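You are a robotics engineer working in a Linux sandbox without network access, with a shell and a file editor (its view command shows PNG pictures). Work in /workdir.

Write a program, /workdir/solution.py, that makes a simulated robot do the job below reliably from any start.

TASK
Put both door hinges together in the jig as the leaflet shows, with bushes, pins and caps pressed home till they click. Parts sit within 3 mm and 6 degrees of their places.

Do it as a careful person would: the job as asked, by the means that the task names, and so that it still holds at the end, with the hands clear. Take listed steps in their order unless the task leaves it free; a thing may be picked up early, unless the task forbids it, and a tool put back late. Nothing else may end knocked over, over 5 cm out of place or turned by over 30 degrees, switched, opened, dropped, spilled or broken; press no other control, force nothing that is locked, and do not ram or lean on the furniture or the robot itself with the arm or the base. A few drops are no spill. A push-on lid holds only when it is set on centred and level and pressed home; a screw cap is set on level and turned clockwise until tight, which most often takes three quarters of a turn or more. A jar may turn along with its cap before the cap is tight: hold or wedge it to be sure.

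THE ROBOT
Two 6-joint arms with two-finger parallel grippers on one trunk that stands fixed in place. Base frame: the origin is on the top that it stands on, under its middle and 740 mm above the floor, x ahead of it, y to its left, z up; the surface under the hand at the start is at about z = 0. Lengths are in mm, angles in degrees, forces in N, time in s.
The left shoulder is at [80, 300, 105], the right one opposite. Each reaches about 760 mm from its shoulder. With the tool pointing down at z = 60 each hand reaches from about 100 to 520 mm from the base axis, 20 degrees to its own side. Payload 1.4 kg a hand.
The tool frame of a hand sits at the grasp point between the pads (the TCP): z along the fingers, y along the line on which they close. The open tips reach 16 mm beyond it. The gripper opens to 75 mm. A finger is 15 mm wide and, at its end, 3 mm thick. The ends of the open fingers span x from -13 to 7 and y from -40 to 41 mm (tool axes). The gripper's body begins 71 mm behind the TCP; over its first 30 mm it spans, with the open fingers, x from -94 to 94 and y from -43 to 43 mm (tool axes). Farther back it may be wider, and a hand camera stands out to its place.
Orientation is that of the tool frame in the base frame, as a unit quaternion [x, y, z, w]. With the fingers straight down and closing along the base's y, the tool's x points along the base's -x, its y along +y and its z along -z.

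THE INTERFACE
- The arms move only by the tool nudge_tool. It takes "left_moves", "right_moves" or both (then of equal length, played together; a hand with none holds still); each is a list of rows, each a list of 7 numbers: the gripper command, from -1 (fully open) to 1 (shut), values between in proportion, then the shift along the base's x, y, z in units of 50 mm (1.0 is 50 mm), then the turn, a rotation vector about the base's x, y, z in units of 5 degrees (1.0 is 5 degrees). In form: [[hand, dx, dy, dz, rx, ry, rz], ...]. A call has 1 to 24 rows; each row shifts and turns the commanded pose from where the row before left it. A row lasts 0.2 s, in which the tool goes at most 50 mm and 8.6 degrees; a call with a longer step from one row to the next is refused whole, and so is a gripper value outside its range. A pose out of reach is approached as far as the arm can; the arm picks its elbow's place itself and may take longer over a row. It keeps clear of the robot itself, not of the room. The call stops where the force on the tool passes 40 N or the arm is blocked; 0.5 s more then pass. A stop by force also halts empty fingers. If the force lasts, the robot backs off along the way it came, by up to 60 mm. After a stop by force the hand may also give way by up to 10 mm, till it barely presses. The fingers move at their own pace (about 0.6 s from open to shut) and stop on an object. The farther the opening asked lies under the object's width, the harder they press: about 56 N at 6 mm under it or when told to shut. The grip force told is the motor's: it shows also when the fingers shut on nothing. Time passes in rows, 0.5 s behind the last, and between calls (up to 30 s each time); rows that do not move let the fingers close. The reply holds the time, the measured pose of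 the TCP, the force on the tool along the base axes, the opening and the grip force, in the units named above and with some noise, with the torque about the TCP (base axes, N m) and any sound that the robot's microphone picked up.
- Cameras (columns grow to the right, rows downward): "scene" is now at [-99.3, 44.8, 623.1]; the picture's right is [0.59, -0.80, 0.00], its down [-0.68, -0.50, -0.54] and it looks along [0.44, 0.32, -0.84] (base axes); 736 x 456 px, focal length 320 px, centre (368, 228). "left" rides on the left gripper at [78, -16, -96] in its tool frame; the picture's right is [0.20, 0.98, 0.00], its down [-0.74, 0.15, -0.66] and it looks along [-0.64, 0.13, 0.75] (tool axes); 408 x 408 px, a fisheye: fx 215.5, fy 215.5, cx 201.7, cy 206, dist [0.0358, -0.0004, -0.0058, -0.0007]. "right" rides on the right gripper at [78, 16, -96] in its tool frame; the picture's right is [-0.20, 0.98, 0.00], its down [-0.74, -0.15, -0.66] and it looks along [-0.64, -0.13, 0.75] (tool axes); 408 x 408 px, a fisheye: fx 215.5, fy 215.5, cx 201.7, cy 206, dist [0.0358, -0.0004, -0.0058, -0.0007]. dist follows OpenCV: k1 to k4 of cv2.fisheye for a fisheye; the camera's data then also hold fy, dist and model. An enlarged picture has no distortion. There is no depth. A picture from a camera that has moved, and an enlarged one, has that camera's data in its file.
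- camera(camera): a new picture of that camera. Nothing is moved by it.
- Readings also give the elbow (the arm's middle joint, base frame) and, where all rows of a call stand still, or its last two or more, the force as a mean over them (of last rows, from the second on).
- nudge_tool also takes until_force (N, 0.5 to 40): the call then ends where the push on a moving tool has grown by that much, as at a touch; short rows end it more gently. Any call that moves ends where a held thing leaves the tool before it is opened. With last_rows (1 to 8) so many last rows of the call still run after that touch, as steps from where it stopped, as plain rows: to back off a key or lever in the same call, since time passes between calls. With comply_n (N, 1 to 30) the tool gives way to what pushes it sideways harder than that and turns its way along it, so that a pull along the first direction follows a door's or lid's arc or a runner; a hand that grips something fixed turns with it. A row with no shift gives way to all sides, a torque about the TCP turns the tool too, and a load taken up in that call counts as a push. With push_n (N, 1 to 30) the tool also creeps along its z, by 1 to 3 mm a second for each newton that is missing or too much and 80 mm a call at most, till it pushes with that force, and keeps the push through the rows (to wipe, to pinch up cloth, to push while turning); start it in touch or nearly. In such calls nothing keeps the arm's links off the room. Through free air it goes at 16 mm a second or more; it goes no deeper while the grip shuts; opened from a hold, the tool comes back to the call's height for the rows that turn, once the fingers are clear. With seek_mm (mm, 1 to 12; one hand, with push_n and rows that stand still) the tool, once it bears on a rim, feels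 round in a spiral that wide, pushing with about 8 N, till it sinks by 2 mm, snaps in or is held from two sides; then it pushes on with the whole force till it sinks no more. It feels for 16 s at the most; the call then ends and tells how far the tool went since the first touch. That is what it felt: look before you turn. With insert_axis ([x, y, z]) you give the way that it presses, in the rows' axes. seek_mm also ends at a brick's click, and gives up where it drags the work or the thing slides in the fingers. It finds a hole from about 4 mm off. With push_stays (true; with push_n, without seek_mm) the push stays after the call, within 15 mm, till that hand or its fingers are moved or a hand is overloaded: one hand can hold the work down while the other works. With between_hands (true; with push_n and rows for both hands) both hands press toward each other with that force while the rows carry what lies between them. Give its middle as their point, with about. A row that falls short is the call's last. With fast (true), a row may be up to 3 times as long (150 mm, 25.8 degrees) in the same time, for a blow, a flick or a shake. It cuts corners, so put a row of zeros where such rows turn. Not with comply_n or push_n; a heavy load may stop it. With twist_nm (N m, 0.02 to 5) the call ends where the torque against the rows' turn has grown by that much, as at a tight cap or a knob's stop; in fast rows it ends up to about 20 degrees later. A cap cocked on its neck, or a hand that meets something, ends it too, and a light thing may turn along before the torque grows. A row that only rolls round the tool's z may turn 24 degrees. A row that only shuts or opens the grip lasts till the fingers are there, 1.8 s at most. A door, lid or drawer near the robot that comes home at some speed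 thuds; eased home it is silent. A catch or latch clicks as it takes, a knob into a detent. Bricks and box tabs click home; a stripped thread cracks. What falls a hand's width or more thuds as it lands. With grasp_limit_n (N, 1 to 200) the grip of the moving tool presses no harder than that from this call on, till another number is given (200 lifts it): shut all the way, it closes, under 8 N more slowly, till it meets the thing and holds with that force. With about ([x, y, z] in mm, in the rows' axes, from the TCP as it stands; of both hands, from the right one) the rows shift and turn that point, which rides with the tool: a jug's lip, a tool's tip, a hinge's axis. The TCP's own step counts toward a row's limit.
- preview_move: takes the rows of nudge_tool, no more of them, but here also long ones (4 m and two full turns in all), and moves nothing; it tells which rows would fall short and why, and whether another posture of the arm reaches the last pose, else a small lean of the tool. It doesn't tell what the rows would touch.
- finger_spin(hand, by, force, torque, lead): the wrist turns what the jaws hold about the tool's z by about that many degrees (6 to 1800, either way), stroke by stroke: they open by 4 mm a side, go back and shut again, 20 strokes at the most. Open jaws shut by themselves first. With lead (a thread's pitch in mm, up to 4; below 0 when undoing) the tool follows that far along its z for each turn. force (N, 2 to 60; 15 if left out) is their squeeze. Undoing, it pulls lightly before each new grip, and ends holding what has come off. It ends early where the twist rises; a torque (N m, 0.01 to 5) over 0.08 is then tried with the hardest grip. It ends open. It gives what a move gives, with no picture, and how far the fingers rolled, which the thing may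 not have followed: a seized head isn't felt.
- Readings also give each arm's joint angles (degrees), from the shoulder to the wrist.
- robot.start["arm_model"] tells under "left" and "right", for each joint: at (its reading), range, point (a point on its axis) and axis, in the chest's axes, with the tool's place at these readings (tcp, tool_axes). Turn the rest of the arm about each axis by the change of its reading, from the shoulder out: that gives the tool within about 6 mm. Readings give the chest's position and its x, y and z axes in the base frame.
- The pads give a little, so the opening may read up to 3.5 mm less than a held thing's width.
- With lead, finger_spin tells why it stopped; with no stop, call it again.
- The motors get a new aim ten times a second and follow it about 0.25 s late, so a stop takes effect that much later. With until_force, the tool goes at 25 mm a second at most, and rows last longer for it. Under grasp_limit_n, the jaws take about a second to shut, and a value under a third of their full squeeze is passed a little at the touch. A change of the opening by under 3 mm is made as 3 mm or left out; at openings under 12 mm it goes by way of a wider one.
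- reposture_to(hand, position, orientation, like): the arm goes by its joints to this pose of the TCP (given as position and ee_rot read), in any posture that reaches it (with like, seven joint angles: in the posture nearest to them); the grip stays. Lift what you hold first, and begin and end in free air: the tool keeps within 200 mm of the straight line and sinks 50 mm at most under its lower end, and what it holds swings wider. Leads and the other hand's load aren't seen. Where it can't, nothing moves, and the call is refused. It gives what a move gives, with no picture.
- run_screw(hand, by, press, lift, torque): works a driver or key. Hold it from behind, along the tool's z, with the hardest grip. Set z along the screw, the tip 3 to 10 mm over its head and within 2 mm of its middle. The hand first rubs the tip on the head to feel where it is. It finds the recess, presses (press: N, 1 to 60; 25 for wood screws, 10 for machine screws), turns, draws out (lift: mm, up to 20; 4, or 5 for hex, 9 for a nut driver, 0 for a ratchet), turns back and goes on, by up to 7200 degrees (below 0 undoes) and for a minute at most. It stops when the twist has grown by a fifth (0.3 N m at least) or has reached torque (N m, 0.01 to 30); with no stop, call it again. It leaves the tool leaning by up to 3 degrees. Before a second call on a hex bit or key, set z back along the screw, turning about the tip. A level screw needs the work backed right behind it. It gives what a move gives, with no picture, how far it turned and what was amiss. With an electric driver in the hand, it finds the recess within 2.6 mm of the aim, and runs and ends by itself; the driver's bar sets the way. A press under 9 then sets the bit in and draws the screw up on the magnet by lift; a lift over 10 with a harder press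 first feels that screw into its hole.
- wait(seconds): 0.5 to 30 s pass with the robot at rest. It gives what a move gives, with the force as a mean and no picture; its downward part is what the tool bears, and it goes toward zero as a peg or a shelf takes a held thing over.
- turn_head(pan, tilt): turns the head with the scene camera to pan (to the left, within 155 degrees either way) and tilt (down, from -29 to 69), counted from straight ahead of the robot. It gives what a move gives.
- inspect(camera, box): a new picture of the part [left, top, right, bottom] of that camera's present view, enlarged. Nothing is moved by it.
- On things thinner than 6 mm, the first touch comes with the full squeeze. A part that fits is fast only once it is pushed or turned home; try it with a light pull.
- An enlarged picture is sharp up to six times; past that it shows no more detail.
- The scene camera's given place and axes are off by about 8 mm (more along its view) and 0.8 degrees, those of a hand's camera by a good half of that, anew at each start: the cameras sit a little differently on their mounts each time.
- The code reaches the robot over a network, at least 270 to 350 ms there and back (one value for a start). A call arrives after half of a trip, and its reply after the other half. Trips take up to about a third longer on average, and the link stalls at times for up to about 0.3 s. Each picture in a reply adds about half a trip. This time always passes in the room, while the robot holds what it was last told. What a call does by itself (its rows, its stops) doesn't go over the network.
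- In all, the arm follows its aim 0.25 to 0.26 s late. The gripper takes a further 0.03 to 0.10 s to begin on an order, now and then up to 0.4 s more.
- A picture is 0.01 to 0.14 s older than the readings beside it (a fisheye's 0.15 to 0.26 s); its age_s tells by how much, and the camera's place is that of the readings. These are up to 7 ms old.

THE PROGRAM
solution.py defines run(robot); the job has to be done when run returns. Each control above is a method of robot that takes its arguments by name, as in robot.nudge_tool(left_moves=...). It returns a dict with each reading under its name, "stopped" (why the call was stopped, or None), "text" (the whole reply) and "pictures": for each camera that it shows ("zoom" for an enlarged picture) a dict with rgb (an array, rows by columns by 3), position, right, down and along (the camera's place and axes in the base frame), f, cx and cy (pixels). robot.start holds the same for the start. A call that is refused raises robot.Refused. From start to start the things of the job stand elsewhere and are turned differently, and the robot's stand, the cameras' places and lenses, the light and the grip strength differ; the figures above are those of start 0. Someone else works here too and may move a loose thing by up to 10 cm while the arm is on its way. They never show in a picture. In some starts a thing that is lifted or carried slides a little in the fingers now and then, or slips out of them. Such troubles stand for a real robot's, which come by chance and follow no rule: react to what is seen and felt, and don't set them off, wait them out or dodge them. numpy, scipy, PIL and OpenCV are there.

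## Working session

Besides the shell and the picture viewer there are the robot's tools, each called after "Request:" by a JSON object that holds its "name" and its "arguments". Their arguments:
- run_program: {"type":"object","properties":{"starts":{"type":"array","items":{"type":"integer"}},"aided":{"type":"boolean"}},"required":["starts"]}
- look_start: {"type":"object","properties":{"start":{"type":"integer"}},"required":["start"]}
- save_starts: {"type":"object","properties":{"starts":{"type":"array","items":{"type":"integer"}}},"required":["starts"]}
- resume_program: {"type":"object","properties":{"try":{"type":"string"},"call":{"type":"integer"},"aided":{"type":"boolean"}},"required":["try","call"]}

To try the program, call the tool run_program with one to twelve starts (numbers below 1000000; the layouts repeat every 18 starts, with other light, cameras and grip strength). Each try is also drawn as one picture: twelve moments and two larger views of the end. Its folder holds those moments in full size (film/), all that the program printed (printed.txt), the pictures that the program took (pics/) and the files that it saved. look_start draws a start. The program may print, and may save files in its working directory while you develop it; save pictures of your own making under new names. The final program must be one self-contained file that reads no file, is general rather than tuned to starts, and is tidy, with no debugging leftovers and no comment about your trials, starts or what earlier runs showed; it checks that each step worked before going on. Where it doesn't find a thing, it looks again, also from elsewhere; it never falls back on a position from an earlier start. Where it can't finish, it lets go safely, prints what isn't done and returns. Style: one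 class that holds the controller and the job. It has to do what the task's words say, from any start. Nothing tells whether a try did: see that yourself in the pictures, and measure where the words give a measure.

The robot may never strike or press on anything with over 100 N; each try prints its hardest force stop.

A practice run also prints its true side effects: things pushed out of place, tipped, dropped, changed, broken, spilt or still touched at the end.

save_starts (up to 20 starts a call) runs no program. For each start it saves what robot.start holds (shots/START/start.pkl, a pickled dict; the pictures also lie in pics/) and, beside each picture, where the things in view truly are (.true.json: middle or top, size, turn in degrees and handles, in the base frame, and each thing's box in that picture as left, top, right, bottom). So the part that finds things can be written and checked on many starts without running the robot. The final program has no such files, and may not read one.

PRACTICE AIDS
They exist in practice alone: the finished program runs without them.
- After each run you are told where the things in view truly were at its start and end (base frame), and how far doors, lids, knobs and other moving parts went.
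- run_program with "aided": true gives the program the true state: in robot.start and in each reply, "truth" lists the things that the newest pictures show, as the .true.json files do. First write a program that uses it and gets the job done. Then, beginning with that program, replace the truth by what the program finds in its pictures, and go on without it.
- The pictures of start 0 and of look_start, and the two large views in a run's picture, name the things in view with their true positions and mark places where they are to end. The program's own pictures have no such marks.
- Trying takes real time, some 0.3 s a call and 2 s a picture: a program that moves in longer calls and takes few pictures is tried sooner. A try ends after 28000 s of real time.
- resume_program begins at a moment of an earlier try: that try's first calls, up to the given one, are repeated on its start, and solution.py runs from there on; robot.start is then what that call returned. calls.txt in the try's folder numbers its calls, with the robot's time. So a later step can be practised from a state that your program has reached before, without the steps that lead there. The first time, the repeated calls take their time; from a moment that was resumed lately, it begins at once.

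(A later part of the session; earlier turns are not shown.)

View /workdir/view/a.png

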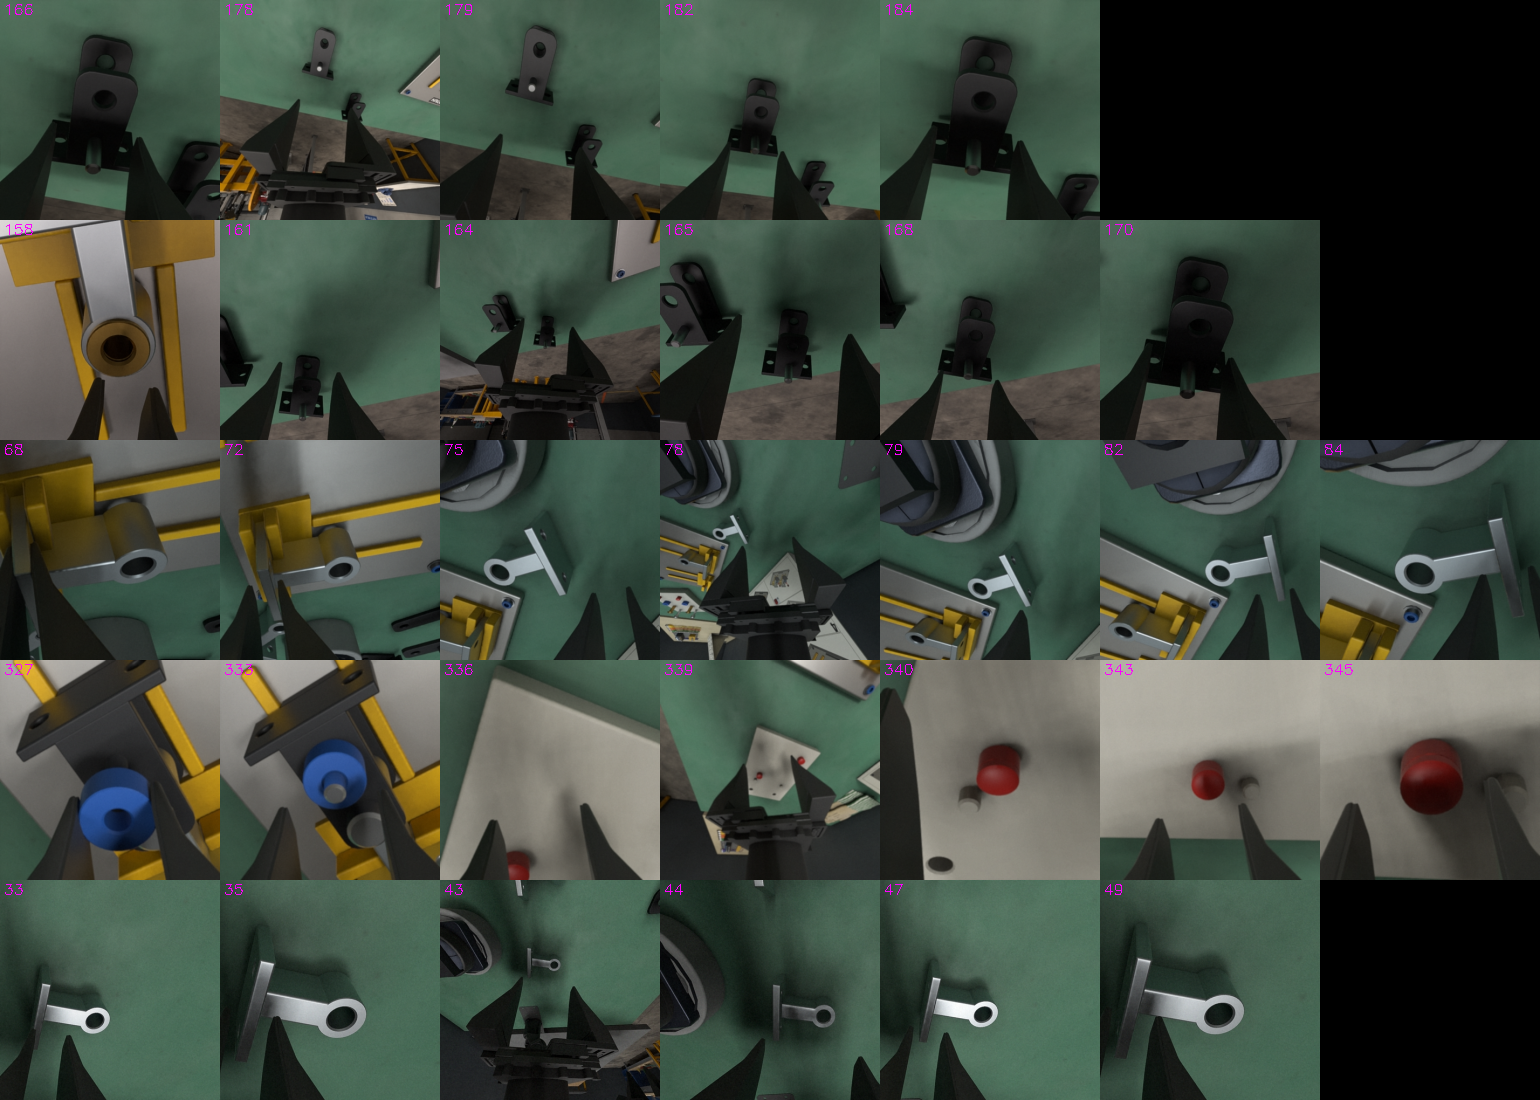

